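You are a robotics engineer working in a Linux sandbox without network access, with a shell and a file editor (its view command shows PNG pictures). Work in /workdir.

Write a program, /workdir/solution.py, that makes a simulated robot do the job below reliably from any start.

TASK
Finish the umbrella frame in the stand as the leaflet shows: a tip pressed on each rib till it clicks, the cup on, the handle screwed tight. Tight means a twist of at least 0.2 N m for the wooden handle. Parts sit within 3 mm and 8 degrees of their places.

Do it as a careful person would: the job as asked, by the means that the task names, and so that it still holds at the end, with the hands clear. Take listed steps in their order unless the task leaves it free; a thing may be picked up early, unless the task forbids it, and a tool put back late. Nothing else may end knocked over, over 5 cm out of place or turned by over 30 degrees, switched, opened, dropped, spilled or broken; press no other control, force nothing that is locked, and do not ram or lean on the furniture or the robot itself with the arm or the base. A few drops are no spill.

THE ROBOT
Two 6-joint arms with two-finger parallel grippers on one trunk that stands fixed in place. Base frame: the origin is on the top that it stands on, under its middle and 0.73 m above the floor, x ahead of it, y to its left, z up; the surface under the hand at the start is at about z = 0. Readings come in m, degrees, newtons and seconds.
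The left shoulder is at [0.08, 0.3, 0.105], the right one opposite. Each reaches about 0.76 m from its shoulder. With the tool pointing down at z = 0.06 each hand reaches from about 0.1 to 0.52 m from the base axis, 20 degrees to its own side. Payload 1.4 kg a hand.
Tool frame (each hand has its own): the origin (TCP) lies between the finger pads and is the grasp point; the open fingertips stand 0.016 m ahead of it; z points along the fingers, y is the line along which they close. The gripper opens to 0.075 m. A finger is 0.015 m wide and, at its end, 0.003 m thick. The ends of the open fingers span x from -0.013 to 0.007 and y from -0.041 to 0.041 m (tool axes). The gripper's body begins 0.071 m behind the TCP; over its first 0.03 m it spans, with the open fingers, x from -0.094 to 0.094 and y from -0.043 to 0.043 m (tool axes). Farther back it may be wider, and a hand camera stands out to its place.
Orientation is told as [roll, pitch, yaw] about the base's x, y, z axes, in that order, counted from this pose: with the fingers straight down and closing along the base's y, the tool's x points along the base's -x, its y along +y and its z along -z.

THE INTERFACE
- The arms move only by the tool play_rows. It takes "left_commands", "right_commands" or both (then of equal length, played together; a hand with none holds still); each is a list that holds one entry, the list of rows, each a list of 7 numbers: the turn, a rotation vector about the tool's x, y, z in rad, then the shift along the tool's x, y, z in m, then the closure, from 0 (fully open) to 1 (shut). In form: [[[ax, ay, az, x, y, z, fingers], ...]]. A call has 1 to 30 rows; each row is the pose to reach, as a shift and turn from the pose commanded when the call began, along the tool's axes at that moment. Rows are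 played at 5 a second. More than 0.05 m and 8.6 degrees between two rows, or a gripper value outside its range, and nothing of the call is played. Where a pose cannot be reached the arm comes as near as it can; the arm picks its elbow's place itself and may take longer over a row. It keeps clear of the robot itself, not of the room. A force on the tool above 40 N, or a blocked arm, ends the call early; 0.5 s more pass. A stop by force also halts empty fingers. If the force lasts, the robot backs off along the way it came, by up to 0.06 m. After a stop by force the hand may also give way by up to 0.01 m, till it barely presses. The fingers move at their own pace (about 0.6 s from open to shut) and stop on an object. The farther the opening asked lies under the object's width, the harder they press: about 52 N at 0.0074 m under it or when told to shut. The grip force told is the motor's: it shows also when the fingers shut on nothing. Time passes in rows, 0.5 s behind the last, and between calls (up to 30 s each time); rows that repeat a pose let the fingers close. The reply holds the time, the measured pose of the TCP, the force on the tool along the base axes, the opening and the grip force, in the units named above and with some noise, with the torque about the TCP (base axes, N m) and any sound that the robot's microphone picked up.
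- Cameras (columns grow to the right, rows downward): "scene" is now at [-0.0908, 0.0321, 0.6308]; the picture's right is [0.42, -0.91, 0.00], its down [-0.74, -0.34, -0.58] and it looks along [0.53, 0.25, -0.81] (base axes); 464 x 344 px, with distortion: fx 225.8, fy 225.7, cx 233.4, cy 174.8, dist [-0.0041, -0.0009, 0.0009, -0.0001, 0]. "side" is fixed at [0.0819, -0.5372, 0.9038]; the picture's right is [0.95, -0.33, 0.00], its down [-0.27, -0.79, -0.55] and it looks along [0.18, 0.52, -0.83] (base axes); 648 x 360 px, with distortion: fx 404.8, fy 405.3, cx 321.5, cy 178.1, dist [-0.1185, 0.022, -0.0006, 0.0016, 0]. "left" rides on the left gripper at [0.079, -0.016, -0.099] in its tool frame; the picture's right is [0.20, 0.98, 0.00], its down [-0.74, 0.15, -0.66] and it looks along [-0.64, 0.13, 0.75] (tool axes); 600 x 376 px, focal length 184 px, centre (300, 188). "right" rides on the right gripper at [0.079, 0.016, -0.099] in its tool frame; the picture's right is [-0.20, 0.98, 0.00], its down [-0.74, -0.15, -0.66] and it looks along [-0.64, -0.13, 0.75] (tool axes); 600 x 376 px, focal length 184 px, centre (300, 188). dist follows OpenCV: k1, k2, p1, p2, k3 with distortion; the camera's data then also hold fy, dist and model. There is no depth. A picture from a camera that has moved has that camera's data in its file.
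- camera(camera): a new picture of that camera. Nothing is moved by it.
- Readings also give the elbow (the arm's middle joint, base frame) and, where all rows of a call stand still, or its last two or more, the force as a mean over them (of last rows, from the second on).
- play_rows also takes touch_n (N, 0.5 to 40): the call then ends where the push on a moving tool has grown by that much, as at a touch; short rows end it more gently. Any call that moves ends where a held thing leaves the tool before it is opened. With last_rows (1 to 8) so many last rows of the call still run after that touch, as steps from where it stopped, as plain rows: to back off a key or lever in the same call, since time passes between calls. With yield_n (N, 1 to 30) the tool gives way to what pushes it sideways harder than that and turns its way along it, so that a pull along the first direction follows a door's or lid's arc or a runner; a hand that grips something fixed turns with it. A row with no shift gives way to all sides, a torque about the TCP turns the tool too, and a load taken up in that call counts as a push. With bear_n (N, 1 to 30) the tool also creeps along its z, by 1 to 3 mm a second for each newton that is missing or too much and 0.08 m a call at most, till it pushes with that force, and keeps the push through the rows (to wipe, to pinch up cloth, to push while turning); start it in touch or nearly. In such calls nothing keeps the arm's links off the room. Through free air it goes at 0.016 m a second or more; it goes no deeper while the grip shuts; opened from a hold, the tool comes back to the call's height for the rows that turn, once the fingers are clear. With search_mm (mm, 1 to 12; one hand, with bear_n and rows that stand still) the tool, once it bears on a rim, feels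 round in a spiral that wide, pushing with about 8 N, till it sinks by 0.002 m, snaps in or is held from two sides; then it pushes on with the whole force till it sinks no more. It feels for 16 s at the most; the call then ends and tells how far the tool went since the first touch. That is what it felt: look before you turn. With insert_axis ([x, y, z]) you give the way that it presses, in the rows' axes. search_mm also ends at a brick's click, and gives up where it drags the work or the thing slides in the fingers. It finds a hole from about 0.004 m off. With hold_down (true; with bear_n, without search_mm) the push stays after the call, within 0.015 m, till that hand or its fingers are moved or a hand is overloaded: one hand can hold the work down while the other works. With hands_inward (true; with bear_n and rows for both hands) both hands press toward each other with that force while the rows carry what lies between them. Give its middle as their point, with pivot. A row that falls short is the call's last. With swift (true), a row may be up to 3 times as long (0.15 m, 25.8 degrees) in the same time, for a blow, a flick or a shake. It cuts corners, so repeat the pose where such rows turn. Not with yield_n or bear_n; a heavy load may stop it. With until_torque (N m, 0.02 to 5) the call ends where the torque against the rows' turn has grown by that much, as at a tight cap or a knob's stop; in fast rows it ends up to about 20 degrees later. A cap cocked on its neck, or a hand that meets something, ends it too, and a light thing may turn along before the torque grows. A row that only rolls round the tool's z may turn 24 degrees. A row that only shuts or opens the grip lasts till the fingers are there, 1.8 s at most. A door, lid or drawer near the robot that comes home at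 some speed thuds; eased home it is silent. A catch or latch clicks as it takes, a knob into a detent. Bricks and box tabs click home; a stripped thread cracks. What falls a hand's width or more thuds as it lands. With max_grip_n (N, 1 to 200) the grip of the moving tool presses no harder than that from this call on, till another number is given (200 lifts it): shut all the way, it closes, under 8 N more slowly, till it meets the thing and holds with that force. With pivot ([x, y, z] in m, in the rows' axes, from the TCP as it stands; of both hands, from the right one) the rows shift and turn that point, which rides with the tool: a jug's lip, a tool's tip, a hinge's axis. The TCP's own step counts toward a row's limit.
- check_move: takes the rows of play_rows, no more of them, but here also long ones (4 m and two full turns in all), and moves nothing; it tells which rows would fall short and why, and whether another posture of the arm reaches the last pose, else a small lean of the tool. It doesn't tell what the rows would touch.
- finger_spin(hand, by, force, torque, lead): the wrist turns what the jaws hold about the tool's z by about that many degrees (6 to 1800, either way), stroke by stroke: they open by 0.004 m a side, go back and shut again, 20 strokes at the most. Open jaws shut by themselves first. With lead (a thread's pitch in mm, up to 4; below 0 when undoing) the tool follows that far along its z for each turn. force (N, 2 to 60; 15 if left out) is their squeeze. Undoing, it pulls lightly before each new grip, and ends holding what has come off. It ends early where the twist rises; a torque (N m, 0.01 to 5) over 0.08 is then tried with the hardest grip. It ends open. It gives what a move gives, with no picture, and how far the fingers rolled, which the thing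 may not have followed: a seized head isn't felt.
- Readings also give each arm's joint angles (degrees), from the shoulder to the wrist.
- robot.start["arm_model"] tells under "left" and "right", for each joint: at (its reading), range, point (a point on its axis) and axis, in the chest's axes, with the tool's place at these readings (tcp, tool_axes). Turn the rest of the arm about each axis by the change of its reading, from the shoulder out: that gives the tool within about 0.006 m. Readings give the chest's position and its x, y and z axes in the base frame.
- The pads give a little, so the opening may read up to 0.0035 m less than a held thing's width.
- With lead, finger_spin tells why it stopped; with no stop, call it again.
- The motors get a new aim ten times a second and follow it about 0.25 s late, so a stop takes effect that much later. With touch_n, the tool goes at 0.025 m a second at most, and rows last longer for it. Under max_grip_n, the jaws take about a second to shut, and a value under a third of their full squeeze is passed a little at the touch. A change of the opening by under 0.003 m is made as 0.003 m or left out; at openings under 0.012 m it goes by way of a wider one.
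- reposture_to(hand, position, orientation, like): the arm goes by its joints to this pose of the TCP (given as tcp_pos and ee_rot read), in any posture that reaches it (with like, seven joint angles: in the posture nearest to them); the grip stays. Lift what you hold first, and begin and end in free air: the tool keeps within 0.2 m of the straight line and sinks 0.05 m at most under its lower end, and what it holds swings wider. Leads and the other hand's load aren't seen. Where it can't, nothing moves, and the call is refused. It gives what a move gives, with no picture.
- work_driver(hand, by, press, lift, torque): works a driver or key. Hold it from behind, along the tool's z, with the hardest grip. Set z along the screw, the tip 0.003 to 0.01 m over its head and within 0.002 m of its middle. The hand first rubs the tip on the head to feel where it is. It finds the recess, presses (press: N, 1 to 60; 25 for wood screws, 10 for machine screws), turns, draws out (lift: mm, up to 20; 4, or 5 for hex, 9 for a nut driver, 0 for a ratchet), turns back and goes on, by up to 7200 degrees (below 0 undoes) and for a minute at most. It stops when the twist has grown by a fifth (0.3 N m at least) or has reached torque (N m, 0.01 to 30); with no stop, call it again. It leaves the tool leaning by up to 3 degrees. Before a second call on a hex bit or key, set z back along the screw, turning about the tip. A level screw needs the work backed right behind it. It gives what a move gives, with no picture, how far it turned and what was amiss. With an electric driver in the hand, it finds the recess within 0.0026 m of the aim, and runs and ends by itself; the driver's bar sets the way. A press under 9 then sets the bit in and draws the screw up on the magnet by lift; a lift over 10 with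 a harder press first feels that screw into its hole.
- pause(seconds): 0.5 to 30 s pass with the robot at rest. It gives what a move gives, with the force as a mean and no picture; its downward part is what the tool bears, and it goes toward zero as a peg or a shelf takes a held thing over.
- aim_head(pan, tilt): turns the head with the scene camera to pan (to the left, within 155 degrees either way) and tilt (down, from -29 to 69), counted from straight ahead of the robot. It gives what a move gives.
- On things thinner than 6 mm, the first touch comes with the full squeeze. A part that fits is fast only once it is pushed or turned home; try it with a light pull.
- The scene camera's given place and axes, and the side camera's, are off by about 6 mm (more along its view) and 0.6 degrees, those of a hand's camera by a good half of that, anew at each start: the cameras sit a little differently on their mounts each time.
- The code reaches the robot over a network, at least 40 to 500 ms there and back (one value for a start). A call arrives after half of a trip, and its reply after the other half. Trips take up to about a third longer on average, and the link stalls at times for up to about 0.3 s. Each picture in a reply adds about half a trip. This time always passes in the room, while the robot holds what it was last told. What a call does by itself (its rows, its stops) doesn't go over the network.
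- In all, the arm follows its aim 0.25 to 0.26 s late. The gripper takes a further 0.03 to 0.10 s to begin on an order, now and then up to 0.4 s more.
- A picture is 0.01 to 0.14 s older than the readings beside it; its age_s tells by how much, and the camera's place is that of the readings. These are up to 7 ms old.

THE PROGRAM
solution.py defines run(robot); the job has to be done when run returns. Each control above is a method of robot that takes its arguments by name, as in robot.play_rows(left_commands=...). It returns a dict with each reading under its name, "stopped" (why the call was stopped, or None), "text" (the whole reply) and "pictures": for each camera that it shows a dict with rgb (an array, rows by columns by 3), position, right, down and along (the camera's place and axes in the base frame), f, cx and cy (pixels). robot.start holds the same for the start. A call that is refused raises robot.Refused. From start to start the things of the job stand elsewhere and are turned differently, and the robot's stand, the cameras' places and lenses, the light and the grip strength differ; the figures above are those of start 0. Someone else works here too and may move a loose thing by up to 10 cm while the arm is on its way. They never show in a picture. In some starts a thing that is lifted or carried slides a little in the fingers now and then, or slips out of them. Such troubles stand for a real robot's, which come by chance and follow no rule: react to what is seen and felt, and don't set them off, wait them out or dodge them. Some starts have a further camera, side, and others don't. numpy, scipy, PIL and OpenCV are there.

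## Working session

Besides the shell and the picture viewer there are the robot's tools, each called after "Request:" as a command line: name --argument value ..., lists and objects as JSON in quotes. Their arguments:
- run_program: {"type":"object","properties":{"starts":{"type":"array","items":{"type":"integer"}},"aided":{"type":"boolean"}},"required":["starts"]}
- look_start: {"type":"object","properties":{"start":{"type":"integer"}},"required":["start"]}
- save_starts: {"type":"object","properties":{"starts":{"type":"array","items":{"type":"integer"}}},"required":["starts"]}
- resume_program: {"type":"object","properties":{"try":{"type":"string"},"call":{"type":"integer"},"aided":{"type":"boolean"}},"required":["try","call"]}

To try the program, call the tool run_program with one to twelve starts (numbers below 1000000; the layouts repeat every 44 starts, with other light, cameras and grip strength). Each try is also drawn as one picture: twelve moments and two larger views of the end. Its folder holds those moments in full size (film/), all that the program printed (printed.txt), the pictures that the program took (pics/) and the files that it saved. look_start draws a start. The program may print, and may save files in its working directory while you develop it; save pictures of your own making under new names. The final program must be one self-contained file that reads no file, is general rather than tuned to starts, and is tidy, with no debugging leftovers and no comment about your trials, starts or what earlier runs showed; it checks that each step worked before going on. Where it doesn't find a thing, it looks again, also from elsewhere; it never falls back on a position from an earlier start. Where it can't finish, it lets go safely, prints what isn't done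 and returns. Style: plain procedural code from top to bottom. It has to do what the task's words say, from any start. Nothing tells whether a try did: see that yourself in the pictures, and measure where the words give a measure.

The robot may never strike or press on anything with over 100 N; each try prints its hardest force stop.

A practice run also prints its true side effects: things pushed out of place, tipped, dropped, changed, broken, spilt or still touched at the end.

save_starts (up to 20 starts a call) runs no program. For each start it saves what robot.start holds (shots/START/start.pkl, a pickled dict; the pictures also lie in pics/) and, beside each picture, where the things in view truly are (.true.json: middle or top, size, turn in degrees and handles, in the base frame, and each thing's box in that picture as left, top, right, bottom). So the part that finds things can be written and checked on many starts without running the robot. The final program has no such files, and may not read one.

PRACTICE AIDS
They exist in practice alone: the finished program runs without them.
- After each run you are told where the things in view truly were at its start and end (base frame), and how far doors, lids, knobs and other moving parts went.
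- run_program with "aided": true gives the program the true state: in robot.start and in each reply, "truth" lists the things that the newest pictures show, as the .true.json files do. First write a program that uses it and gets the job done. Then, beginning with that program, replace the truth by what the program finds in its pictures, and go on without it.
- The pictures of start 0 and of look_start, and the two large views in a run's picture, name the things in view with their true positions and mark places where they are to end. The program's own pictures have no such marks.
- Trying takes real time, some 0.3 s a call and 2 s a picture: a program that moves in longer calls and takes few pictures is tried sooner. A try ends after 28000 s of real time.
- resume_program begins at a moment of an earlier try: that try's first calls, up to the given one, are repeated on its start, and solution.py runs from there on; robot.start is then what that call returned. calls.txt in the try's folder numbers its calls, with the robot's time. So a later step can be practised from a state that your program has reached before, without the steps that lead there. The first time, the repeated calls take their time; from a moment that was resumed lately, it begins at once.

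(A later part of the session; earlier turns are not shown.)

View /workdir/dev/a.png

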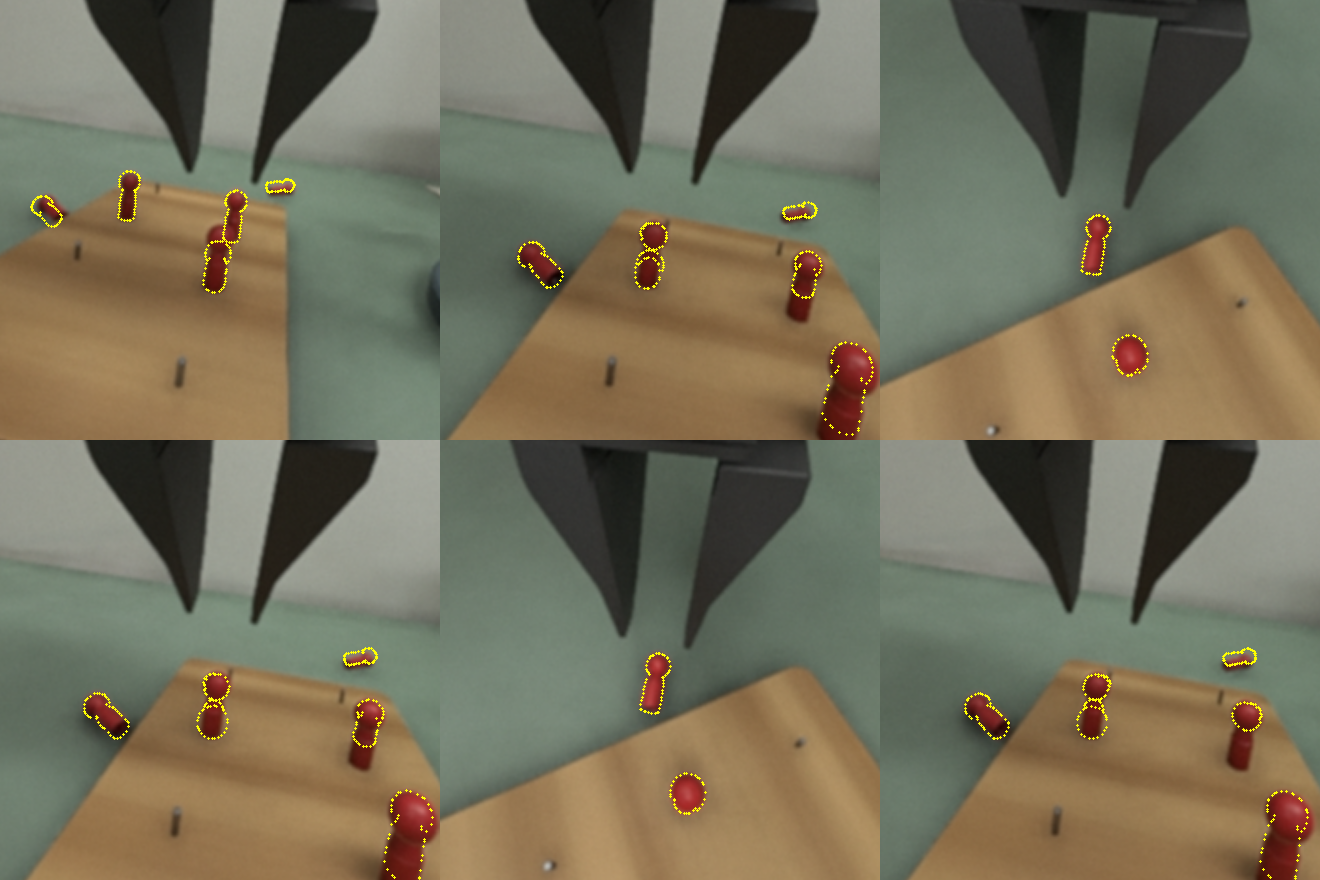

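```bash
cd /workdir && wc -l src/* && cat src/00_head.py src/10_kin.py src/20_shapes.py
```

```text
   61 src/00_head.py
  171 src/10_kin.py
  190 src/20_shapes.py
  220 src/30_move.py
  266 src/40_see.py
   47 src/45_look.py
   69 src/50_begin.py
  209 src/55_find.py
  115 src/58_survey.py
  188 src/60_plan.py
  114 src/65_pick.py
  178 src/70_fit.py
   79 src/80_screw.py
   76 src/90_run.py
 1983 total
"""Finishes the umbrella frame: eight tips pressed on the ribs, the cup on the stud, the handle screwed tight.

The stand serves as the measuring frame: each arm is calibrated on pictures of it, and while one hand
brings a part the other hand's camera watches from the side. Lengths are in metres, angles in radians.
"""
import functools
import itertools
import math
import pickle, builtins, time  #dbg

import cv2
import numpy as np
from scipy.optimize import least_squares
from scipy.sparse.csgraph import dijkstra
from scipy.spatial.distance import cdist
from scipy.spatial.transform import Rotation

LINK = {}   # the robot and its last readings
ARM = {}    # for each side: commanded pose, opening, calibration, camera mount, what it holds
WORLD = {}  # the stand, wall, leaflet, boards and loose parts, as last seen

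UP = np.array([0.0, 0.0, 1.0])
SIGN = {"left": 1.0, "right": -1.0}
OTHER = {"left": "right", "right": "left"}
DEG = math.pi / 180
RANDOM = np.random.default_rng(0)
np.set_printoptions(precision=4, suppress=True, linewidth=200)  #dbg
DBG = {"log": [], "file": None, "t0": time.time()}  #dbg
def log(*a):  #dbg
    if DBG["file"] is None: DBG["file"] = open("log.txt", "w")  #dbg
    builtins.print("[%d %.0fs]" % (len(DBG["log"]) - 1, LINK.get("reply", {}).get("t", 0)), *a, file=DBG["file"], flush=True)  #dbg
def mm(v):  #dbg
    return np.round(np.array(v) * 1000, 1)  #dbg
def note(tag, r):  #dbg
    import copy  #dbg
    d = {k: v for k, v in r.items() if k != "pictures"}  #dbg
    d["tag"] = tag  #dbg
    d["state"] = pickle.dumps((ARM, {k: v for k, v in WORLD.items() if k != "views"}))  #dbg
    d["pictures"] = {c: dict(p) for c, p in r.get("pictures", {}).items()}  #dbg
    if "truth" in r: DBG["truth"] = r["truth"]  #dbg
    for t in r.get("truth", []):  #dbg
        if t["name"] == "frame stand": DBG["stand0"] = np.array(t["centre"]) * [1, 1, 0]  #dbg
    DBG["log"].append(d)  #dbg
def dump():  #dbg
    log("real time", round(time.time() - DBG["t0"]), "cpu", round(time.process_time()))  #dbg
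    pickle.dump(DBG["log"], open("log.pkl", "wb"))  #dbg
    pickle.dump((ARM, {k: v for k, v in WORLD.items() if k != "views"}), open("state.pkl", "wb"))  #dbg
def resume(robot, run, i):  #dbg
    e = pickle.load(open(f"/workdir/runs/{run}/log.pkl", "rb"))[i]  #dbg
    a, w = pickle.loads(e["state"]); ARM.update(a); WORLD.update(w)  #dbg
    LINK.update(robot=robot, reply=robot.start, heard=""); note("start", robot.start)  #dbg
def truth(name, near):  #dbg
    ts = [t for t in DBG.get("truth", []) if name in t["name"] and "board" not in t["name"] and "leaflet" not in t["name"] and (name == "cup" or "cup" not in t["name"])]  #dbg
    if not ts: return None  #dbg
    t = min(ts, key=lambda t: np.linalg.norm(np.array(t["centre"]) - near))  #dbg
    return t["centre"], t["yaw"], t["tilt"]  #dbg
def truth_error(part):  #dbg
    t = truth(part["kind"], middle_of(part))  #dbg
    return "%s %s" % (mm(middle_of(part) - WORLD["stand"] - (t[0] - DBG["stand0"])), t[2]) if t and "stand0" in DBG else None  #dbg
def show(p):  #dbg
    return "%s %s yaw %d tilt %d score %.2f fit %.2f err %s" % (p["kind"], mm(middle_of(p)).round(), yaw_of(p["axis"]) / DEG, angle_between(p["axis"], UP) / DEG, p.get("score", 0), p.get("fit", 0), truth_error(p))  #dbg


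# ---------------------------------------------------------------- rotations and kinematics

DOWN_POSE = np.diag([-1.0, 1.0, -1.0])
BASE_X, BASE_Y, SHOULDER_OUT, SHOULDER_Z = 0.06, 0.3, 0.02, 0.105
UPPER, FORE, FORE_BEND, WRIST = 0.264, 0.2522, 13.76 * DEG, 0.0739
TCP_FROM_WRIST = np.array([0.044, 0.0, 0.1663])
LIMITS = np.radians([[-148, 173], [-88, 118], [2, 175], [-88, 88], [2, 178], [-118, 118]])
STIFFNESS = np.array([80.0, 80, 80, 10, 10, 10])
BACKLASH = np.radians([0.2, 0.06, 0.06, 0.06, 0.05, 0.05])
CAL_SIGMA = np.r_[np.radians([1, 1, 1.5, 2.5, 2.5, 3]), 0.02, 0.02, 0.005, [0.001] * 3]


def rot(v):
    return cv2.Rodrigues(np.asarray(v, float))[0]


def rotvec(R):
    return Rotation.from_matrix(R).as_rotvec()


def rx(a):
    c, s = math.cos(a), math.sin(a)
    return np.array([[1, 0, 0], [0, c, -s], [0, s, c]])


def ry(a):
    c, s = math.cos(a), math.sin(a)
    return np.array([[c, 0, s], [0, 1, 0], [-s, 0, c]])


def rz(a):
    c, s = math.cos(a), math.sin(a)
    return np.array([[c, -s, 0], [s, c, 0], [0, 0, 1]])


def norm(v):
    return float(np.linalg.norm(v))


def unit(v):
    return np.asarray(v, float) / (norm(v) + 1e-12)


def heading(yaw):
    return np.array([math.cos(yaw), math.sin(yaw), 0.0])


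def yaw_of(v):
    return math.atan2(v[1], v[0])


def angle_between(a, b):
    return math.atan2(norm(np.cross(a, b)), float(a @ b))


def turn_onto(a, b):
    """The least rotation that takes direction a to direction b."""
    return rot(unit(np.cross(a, b)) * angle_between(a, b))


def tool_axes(yaw, lean):
    """Tool axes with level jaws and the fingers leaning from straight down toward the heading yaw."""
    return rz(yaw) @ ry(-lean) @ DOWN_POSE


def arm_base(side):
    return np.array([BASE_X, SIGN[side] * BASE_Y, 0.0])


def chain(side, q):
    """Shoulder, elbow, wrist, the crossing of the last two axes, the fifth axis, the TCP and the tool's axes."""
    s = SIGN[side]
    R = rz(-s * q[0])
    shoulder = arm_base(side) + UP * SHOULDER_Z + R[:, 0] * SHOULDER_OUT
    elbow = shoulder + (R @ ry(q[1]))[:, 2] * UPPER
    wrist = elbow + (R @ ry(q[1] + q[2] - FORE_BEND))[:, 2] * FORE
    R = R @ ry(q[1] + q[2] + q[3])
    cross = wrist + R[:, 2] * WRIST
    axes = R @ rx(-s * (q[4] - math.pi / 2)) @ rz(-s * q[5])
    return shoulder, elbow, wrist, cross, R[:, 0], cross + axes @ TCP_FROM_WRIST, axes


def fk(side, q):
    return chain(side, q)[5:]


def ik(side, p, R):
    s = SIGN[side]
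    w = p - R @ TCP_FROM_WRIST - arm_base(side) - UP * SHOULDER_Z
    M = rz(-yaw_of(w)) @ R
    pitch = math.atan2(M[0, 2], M[2, 2]) % (2 * math.pi)
    u = math.hypot(w[0], w[1]) - SHOULDER_OUT - WRIST * math.sin(pitch)
    v = w[2] - WRIST * math.cos(pitch)
    c = (u * u + v * v - UPPER ** 2 - FORE ** 2) / (2 * UPPER * FORE)
    if abs(c) > 1:
        return None
    bend = math.acos(c)
    q2 = math.atan2(u, v) - math.atan2(FORE * math.sin(bend), UPPER + FORE * c)
    q3 = bend + FORE_BEND
    q5 = math.pi / 2 + s * math.asin(max(-1.0, min(1.0, M[1, 2])))
    return np.array([-s * yaw_of(w), q2, q3, pitch - q2 - q3, q5, -s * math.atan2(M[1, 0], M[1, 1])])


def slack(q):
    """How far the joints are from their ends, from a stretched elbow and from the wrist's dead point."""
    if q is None:
        return -1.0
    return float(min((q - LIMITS[:, 0]).min(), (LIMITS[:, 1] - q).min(), q[2] - 30 * DEG, 72 * DEG - abs(q[4] - math.pi / 2)))


def jacobian(side, q, point):
    """Shift of a point of the tool, and turn of the tool, for each joint's turn."""
    p, R = fk(side, q)
    steps = [fk(side, q + d) for d in np.eye(6) * 1e-6]
    return np.array([np.r_[p2 - p + (R2 - R) @ point, rotvec(R2 @ R.T)] for p2, R2 in steps]).T / 1e-6


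def friction_lag(side, q):
    """How far each joint trails its command; that grows with the weight that it bears."""
    shoulder, _, wrist, cross, _, tcp, _ = chain(side, q)
    arm_out, hand_out = norm((wrist - shoulder)[:2]), norm(((cross + tcp) / 2 - wrist)[:2])
    return np.radians([0.55, 0.3 + 2.9 * arm_out, 0.85, 0.8 + 3.5 * hand_out, 0.8, 0.8])


def true_pose(side, q, cal=None):
    """Where the tool truly is at these joint readings: with joint, base and tool offsets."""
    cal = ARM[side]["cal"] if cal is None else cal
    p, R = fk(side, q + cal[:6])
    return p + cal[6:9] + R @ cal[9:], R


def joints_for(side, p, R):
    cal = ARM[side]["cal"]
    q = ik(side, p - cal[6:9] - R @ cal[9:], R)
    return None if q is None else q - cal[:6]


def read_pose(side):
    reply = LINK["reply"]
    turn = Rotation.from_euler("xyz", reply[side + "_ee_rot"], degrees=True).as_matrix()
    return np.array(reply[side + "_tcp_pos"], float), turn @ DOWN_POSE


def commanded(side):
    return ik(side, *ARM[side]["command"])


def joints_now(side):
    q = ik(side, *read_pose(side))
    return q - BACKLASH * np.tanh((commanded(side) - q) / 0.004)


def tool(side):
    return true_pose(side, joints_now(side))


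def start_error(side, cal):
    return true_pose(side, ARM[side]["first"], cal)[0] - fk(side, ARM[side]["first"])[0]


def calibrate(side):
    """Fits the arm's offsets to the tool poses that its camera has measured; the readings are right at the start pose."""
    def misfit(cal):
        rows = []
        for q, p, R in ARM[side]["seen"][-14:]:
            pm, Rm = true_pose(side, q, cal)
            rows.append(np.r_[(pm - p) / 0.001, rotvec(Rm @ R.T) / 0.006])
        return np.r_[np.ravel(rows), cal / CAL_SIGMA, start_error(side, cal) / WORLD["doubt"]]
    ARM[side]["cal"] = least_squares(misfit, ARM[side]["cal"], loss="soft_l1", f_scale=1.5, x_scale=CAL_SIGMA, max_nfev=15).x


# ---------------------------------------------------------------- the things' shapes

# The stand, about the middle of its foot.
FOOT_R, FOOT_H = 0.072, 0.014
RING_OUT, RING_IN, RING_TOP, RING_BOTTOM = 0.0667, 0.0528, 0.1567, 0.1512
RIB_CIRCLE, RIB_R, RIB_TOP = 0.06, 0.0013, 0.185
POST_CIRCLE, POST_R = 0.063, 0.0028
SHAFT_R, STUD_TOP = 0.0037, 0.21

# The parts are turned bodies. Heights count along the axis from the end that goes onto the frame.
# profile: (height, radius) in mm; rims: height, radius and the way the end faces; fill: balls (height, radius) that fill it;
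# grip: height and width where the fingers take it; mouth: where its hole begins.
# On the frame, a part that is lower than caught has its rib or the stud in the hole, and at seat it is home.
SHAPES = {
    "tip": dict(profile=[(0, 4.3), (11.8, 4.3), (16.2, 3.3), (17.2, 4.06), (18.6, 5.07), (20.2, 5.61), (22.2, 5.61), (23.8, 5.07),
                         (25.2, 4.06), (26.3, 2.55), (26.9, 0.9)],
                rims=[], fill=[(0.003, 0.0046), (0.008, 0.0046), (0.013, 0.0046), (0.0212, 0.0058)],
                height=0.027, grip=(0.0212, 0.0114), mouth=0.0, caught=0.1838, seat=0.173),
    "cup": dict(profile=[(0, 19), (15, 19), (16, 18.5)],
                rims=[(0.016, 0.0187, 1), (0.016, 0.0039, 1)], fill=[(0.008, 0.02)],
                height=0.016, grip=(0.009, 0.038), mouth=0.015, caught=0.182, seat=0.1785),
    "handle": dict(profile=[(0, 13.2), (20, 13.2), (28, 13.7), (36, 14.8), (44, 15.7), (50, 15.9), (55.5, 15.3), (62, 10.9)],
                   rims=[(0.0, 0.0132, -1), (0.0, 0.0044, -1), (0.062, 0.0109, 1)],
                   fill=[(0.01, 0.0138), (0.018, 0.0138), (0.027, 0.014), (0.037, 0.0152), (0.047, 0.016)],
                   height=0.062, grip=(0.046, 0.0315), mouth=0.0, caught=0.203, seat=0.1945),
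}
BOARD_SIZES, BOARD_TOP = ((0.2, 0.12), (0.15, 0.08)), 0.012
LEAFLET_WIDTH, LEAFLET_DEPTH, LEAFLET_HEIGHT, LEAFLET_LEAN = 0.42, 0.2, 0.268, 26 * DEG


def finger_balls():
    """Balls (x, y beyond the pad, z, radius) that fill a finger, in tool axes."""
    balls = []
    for z, thick in ((0.0145, 0.003), (0.009, 0.0036), (0.002, 0.0046), (-0.006, 0.006), (-0.015, 0.008),
                     (-0.026, 0.013), (-0.04, 0.02), (-0.055, 0.024)):
        front, back = 0.0065 - thick / 2, -0.002 - (0.0145 - z) * 1.02 + 0.6 * (thick - 0.003) * (z > -0.05)
        balls += [(x, thick / 2, z, thick / 2) for x in np.linspace(front, back, 2 + int((front - back) / 0.013))]
    return np.array(balls)


FINGER = finger_balls()
PALM = np.array([(x, y, -0.074, 0.017) for x in (-0.081, -0.044, -0.007) for y in (-0.035, 0, 0.035)]
                + [(-0.044, 0, z, 0.036) for z in (-0.105, -0.135, -0.17)]
                + [(x, 0.016 * x / 0.08, -0.113 + 0.07 * x, 0.009) for x in (0.0, 0.016, 0.032, 0.048, 0.064)]
                + [(0.087, y, -0.106, 0.018) for y in (0.008, 0.024)])
FINGER_BALLS, HAND_BALLS = 2 * len(FINGER), 2 * len(FINGER) + len(PALM)
BODY = np.array([(-0.005 - 0.2 * z, 0, z, 0.05) for z in np.arange(0.08, 0.66, 0.035)] + [(0, 0, 0.01, 0.07)]
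                + [(BASE_X, s * BASE_Y, z, 0.04) for s in (-1, 1) for z in (0.01, 0.035, 0.06)])
PLATES = [dict(centre=arm_base(side), yaw=0.0, size=(0.072, 0.2)) for side in SIGN]
CAGE = np.array([(*(RIB_CIRCLE * heading(a) + UP * 0.154), 0.008) for a in np.arange(40) * math.pi / 20]
                + [(*(POST_CIRCLE * heading((k + 0.25) * math.pi / 2) + UP * z), 0.004) for k in range(4) for z in np.arange(0.02, 0.15, 0.011)])


def top_of(target):
    """The upper end of the stud, or of the rib with this number."""
    return WORLD["stand"] + (UP * STUD_TOP if target == "stud" else RIB_CIRCLE * heading(target * math.pi / 4) + UP * RIB_TOP)


def seated(kind, target):
    return dict(kind=kind, base=top_of(target) * [1, 1, 0] + UP * SHAPES[kind]["seat"], axis=UP)


def in_tool(part, p, R):
    return dict(kind=part["kind"], base=(part["base"] - p) @ R, axis=part["axis"] @ R)


def in_world(held, p, R):
    return dict(kind=held["kind"], base=p + R @ held["base"], axis=R @ held["axis"])


def part_balls(part):
    fill = np.array(SHAPES[part["kind"]]["fill"])
    return np.c_[part["base"] + fill[:, :1] * part["axis"], fill[:, 1]]


def point_of(part, height):
    return part["base"] + height * part["axis"]


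def middle_of(part):
    return point_of(part, SHAPES[part["kind"]]["height"] / 2)


def grip_point(part):
    return point_of(part, SHAPES[part["kind"]]["grip"][0])


def fingers_at(p, R, opening):
    finger = FINGER + [0, opening / 2, 0, 0]
    both = np.vstack([finger, finger * [1, -1, 1, 1]])
    return np.c_[p + both[:, :3] @ R.T, both[:, 3]]


def arm_balls(side, q, opening, held=None):
    """Balls (x, y, z, radius) that fill an arm: the fingers, the hand, the links, and last what it holds."""
    cal = ARM[side]["cal"]
    shoulder, elbow, wrist, cross, fifth, tcp, R = chain(side, q + cal[:6])
    tcp = tcp + cal[6:9] + R @ cal[9:]
    knuckle = elbow - 0.06 * (rz(-SIGN[side] * q[0]) @ ry(q[1] + q[2]))[:, 0]
    t = np.linspace(0, 1, 6)[:, None]
    links = np.vstack([cross - 0.062 * fifth, (wrist + cross) / 2, wrist + t * (knuckle - wrist), elbow + t * (shoulder - elbow)])
    balls = [fingers_at(tcp, R, opening), np.c_[tcp + PALM[:, :3] * [1, -SIGN[side], 1] @ R.T, PALM[:, 3]],
             np.c_[links + cal[6:9], np.full(len(links), 0.048)]]
    return np.vstack(balls + ([part_balls(in_world(held, tcp, R))] if held else []))


def solid(normals, points):
    """A convex solid as 14 planes (outward normal, offset)."""
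    planes = [np.r_[n, n @ p] for n, p in zip(normals, points)]
    return np.array(planes + planes[:1] * (14 - len(planes)))


def block(centre, yaw, length, width, top):
    a, b = heading(yaw), heading(yaw + math.pi / 2)
    return solid([a, -a, b, -b, UP], [centre + a * length / 2, centre - a * length / 2, centre + b * width / 2, centre - b * width / 2, UP * top])


def cone(centre, radius, flare, top):
    sides = [heading(k * 2 * math.pi / 13) for k in range(13)]
    return solid([unit(n - flare * UP) for n in sides] + [UP], [centre + radius * n for n in sides] + [UP * top])


def leaflet_solid():
    corner, yaw = WORLD["leaflet"]
    back, along = heading(yaw), heading(yaw - math.pi / 2)
    face = -back * math.cos(LEAFLET_LEAN) + UP * math.sin(LEAFLET_LEAN)
    return solid([face, back, -along, along, UP],
                 [corner, corner + back * LEAFLET_DEPTH, corner, corner + along * LEAFLET_WIDTH, UP * LEAFLET_HEIGHT])


def support_under(points, margin=0.0):
    """The height of the table, a board, an arm's plate or the stand's foot under points or within a margin of them."""
    height = FOOT_H * (np.linalg.norm((points - WORLD["stand"])[..., :2], axis=-1) < FOOT_R + margin)
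    for board in WORLD["boards"] + PLATES:
        local = (points - board["centre"]) @ rz(board["yaw"])
        height = np.maximum(height, BOARD_TOP * ((np.abs(local[..., :2]) - np.array(board["size"]) / 2).max(-1) < margin))
    return height


def frame_balls(skip=None):
    """The ribs, the stud and what is already on them; skip names a rib's number or "stud"."""
    balls = [np.array([(*(top_of(k) - UP * d), 0.002) for d in (0.002, 0.008, 0.014, 0.02)]) for k in range(8) if k != skip]
    balls += [part_balls(seated("tip", k)) for k in WORLD["tipped"]]
    if skip != "stud":
        balls.append([(*(WORLD["stand"] + UP * z), r) for z, r in ((0.166, 0.008), (0.183, 0.009), (0.196, 0.005), (0.206, 0.005))])
        balls += [part_balls(seated(kind, "stud")) for kind in WORLD["on stud"]]
    return np.vstack(balls)


def board_pegs(board):
    if board["size"] == BOARD_SIZES[0]:
        spots = [(x, y, 0.018, 0.002) for x in (-0.075, -0.025, 0.025, 0.075) for y in (-0.03, 0.03)]
    else:
        spots = [(0.04, 0.0, 0.019, 0.006)]
    return np.array([(*(board["centre"] + rz(board["yaw"]) @ s[:3]), s[3]) for s in spots])


def obstacles(skip=None, floor=True, arm=None):
    """What there is to keep clear of, as solids and balls: all but skip, with or without the floor, and an arm."""
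    stand = WORLD["stand"]
    solids = [cone(stand, 0.014, 0.35, RING_TOP), leaflet_solid(), solid([heading(math.pi)], [heading(0) * WORLD["wall"]])]
    balls = [CAGE + np.r_[stand, 0], frame_balls(skip), *map(board_pegs, WORLD["boards"])]
    balls += [part_balls(part) for part in WORLD["parts"] if part is not skip]
    if floor:
        solids += [solid([UP], [0 * UP]), cone(stand, FOOT_R, 0.0, FOOT_H)]
        solids += [block(b["centre"], b["yaw"], *b["size"], BOARD_TOP) for b in WORLD["boards"] + PLATES]
    if arm:
        whole = arm_balls(arm, joints_now(arm), ARM[arm]["opening"], ARM[arm]["held"])
        balls.append(np.vstack([whole[:FINGER_BALLS:4], whole[FINGER_BALLS:]]) + [0, 0, 0, 0.012])
    return np.array(solids), np.vstack(balls)


def apart(balls, others):
    return float((cdist(balls[:, :3], others[:, :3]) - others[:, 3] - balls[:, 3:]).min())


def gap(balls, room):
    """How far these balls are from the nearest obstacle."""
    solids, others = room
    to_planes = (balls[:, :3] @ solids[..., :3].reshape(-1, 3).T - solids[..., 3].ravel()).reshape(len(balls), len(solids), -1)
    return min(float((to_planes.max(2) - balls[:, 3:]).min()), apart(balls, others))


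def clearance(side, q, opening, room, held=None, fingers=True):
    """How far an arm is from the room; the distance from the robot's own body counts for less."""
    balls = arm_balls(side, q, opening, held)
    own = min(apart(balls[:HAND_BALLS + 8], BODY), apart(balls[:HAND_BALLS], balls[HAND_BALLS + 8:HAND_BALLS + 14]) + 0.013)
    return min(gap(np.delete(balls, [HAND_BALLS + 12, HAND_BALLS + 13], 0)[0 if fingers else FINGER_BALLS:], room), own / 2.5)
```

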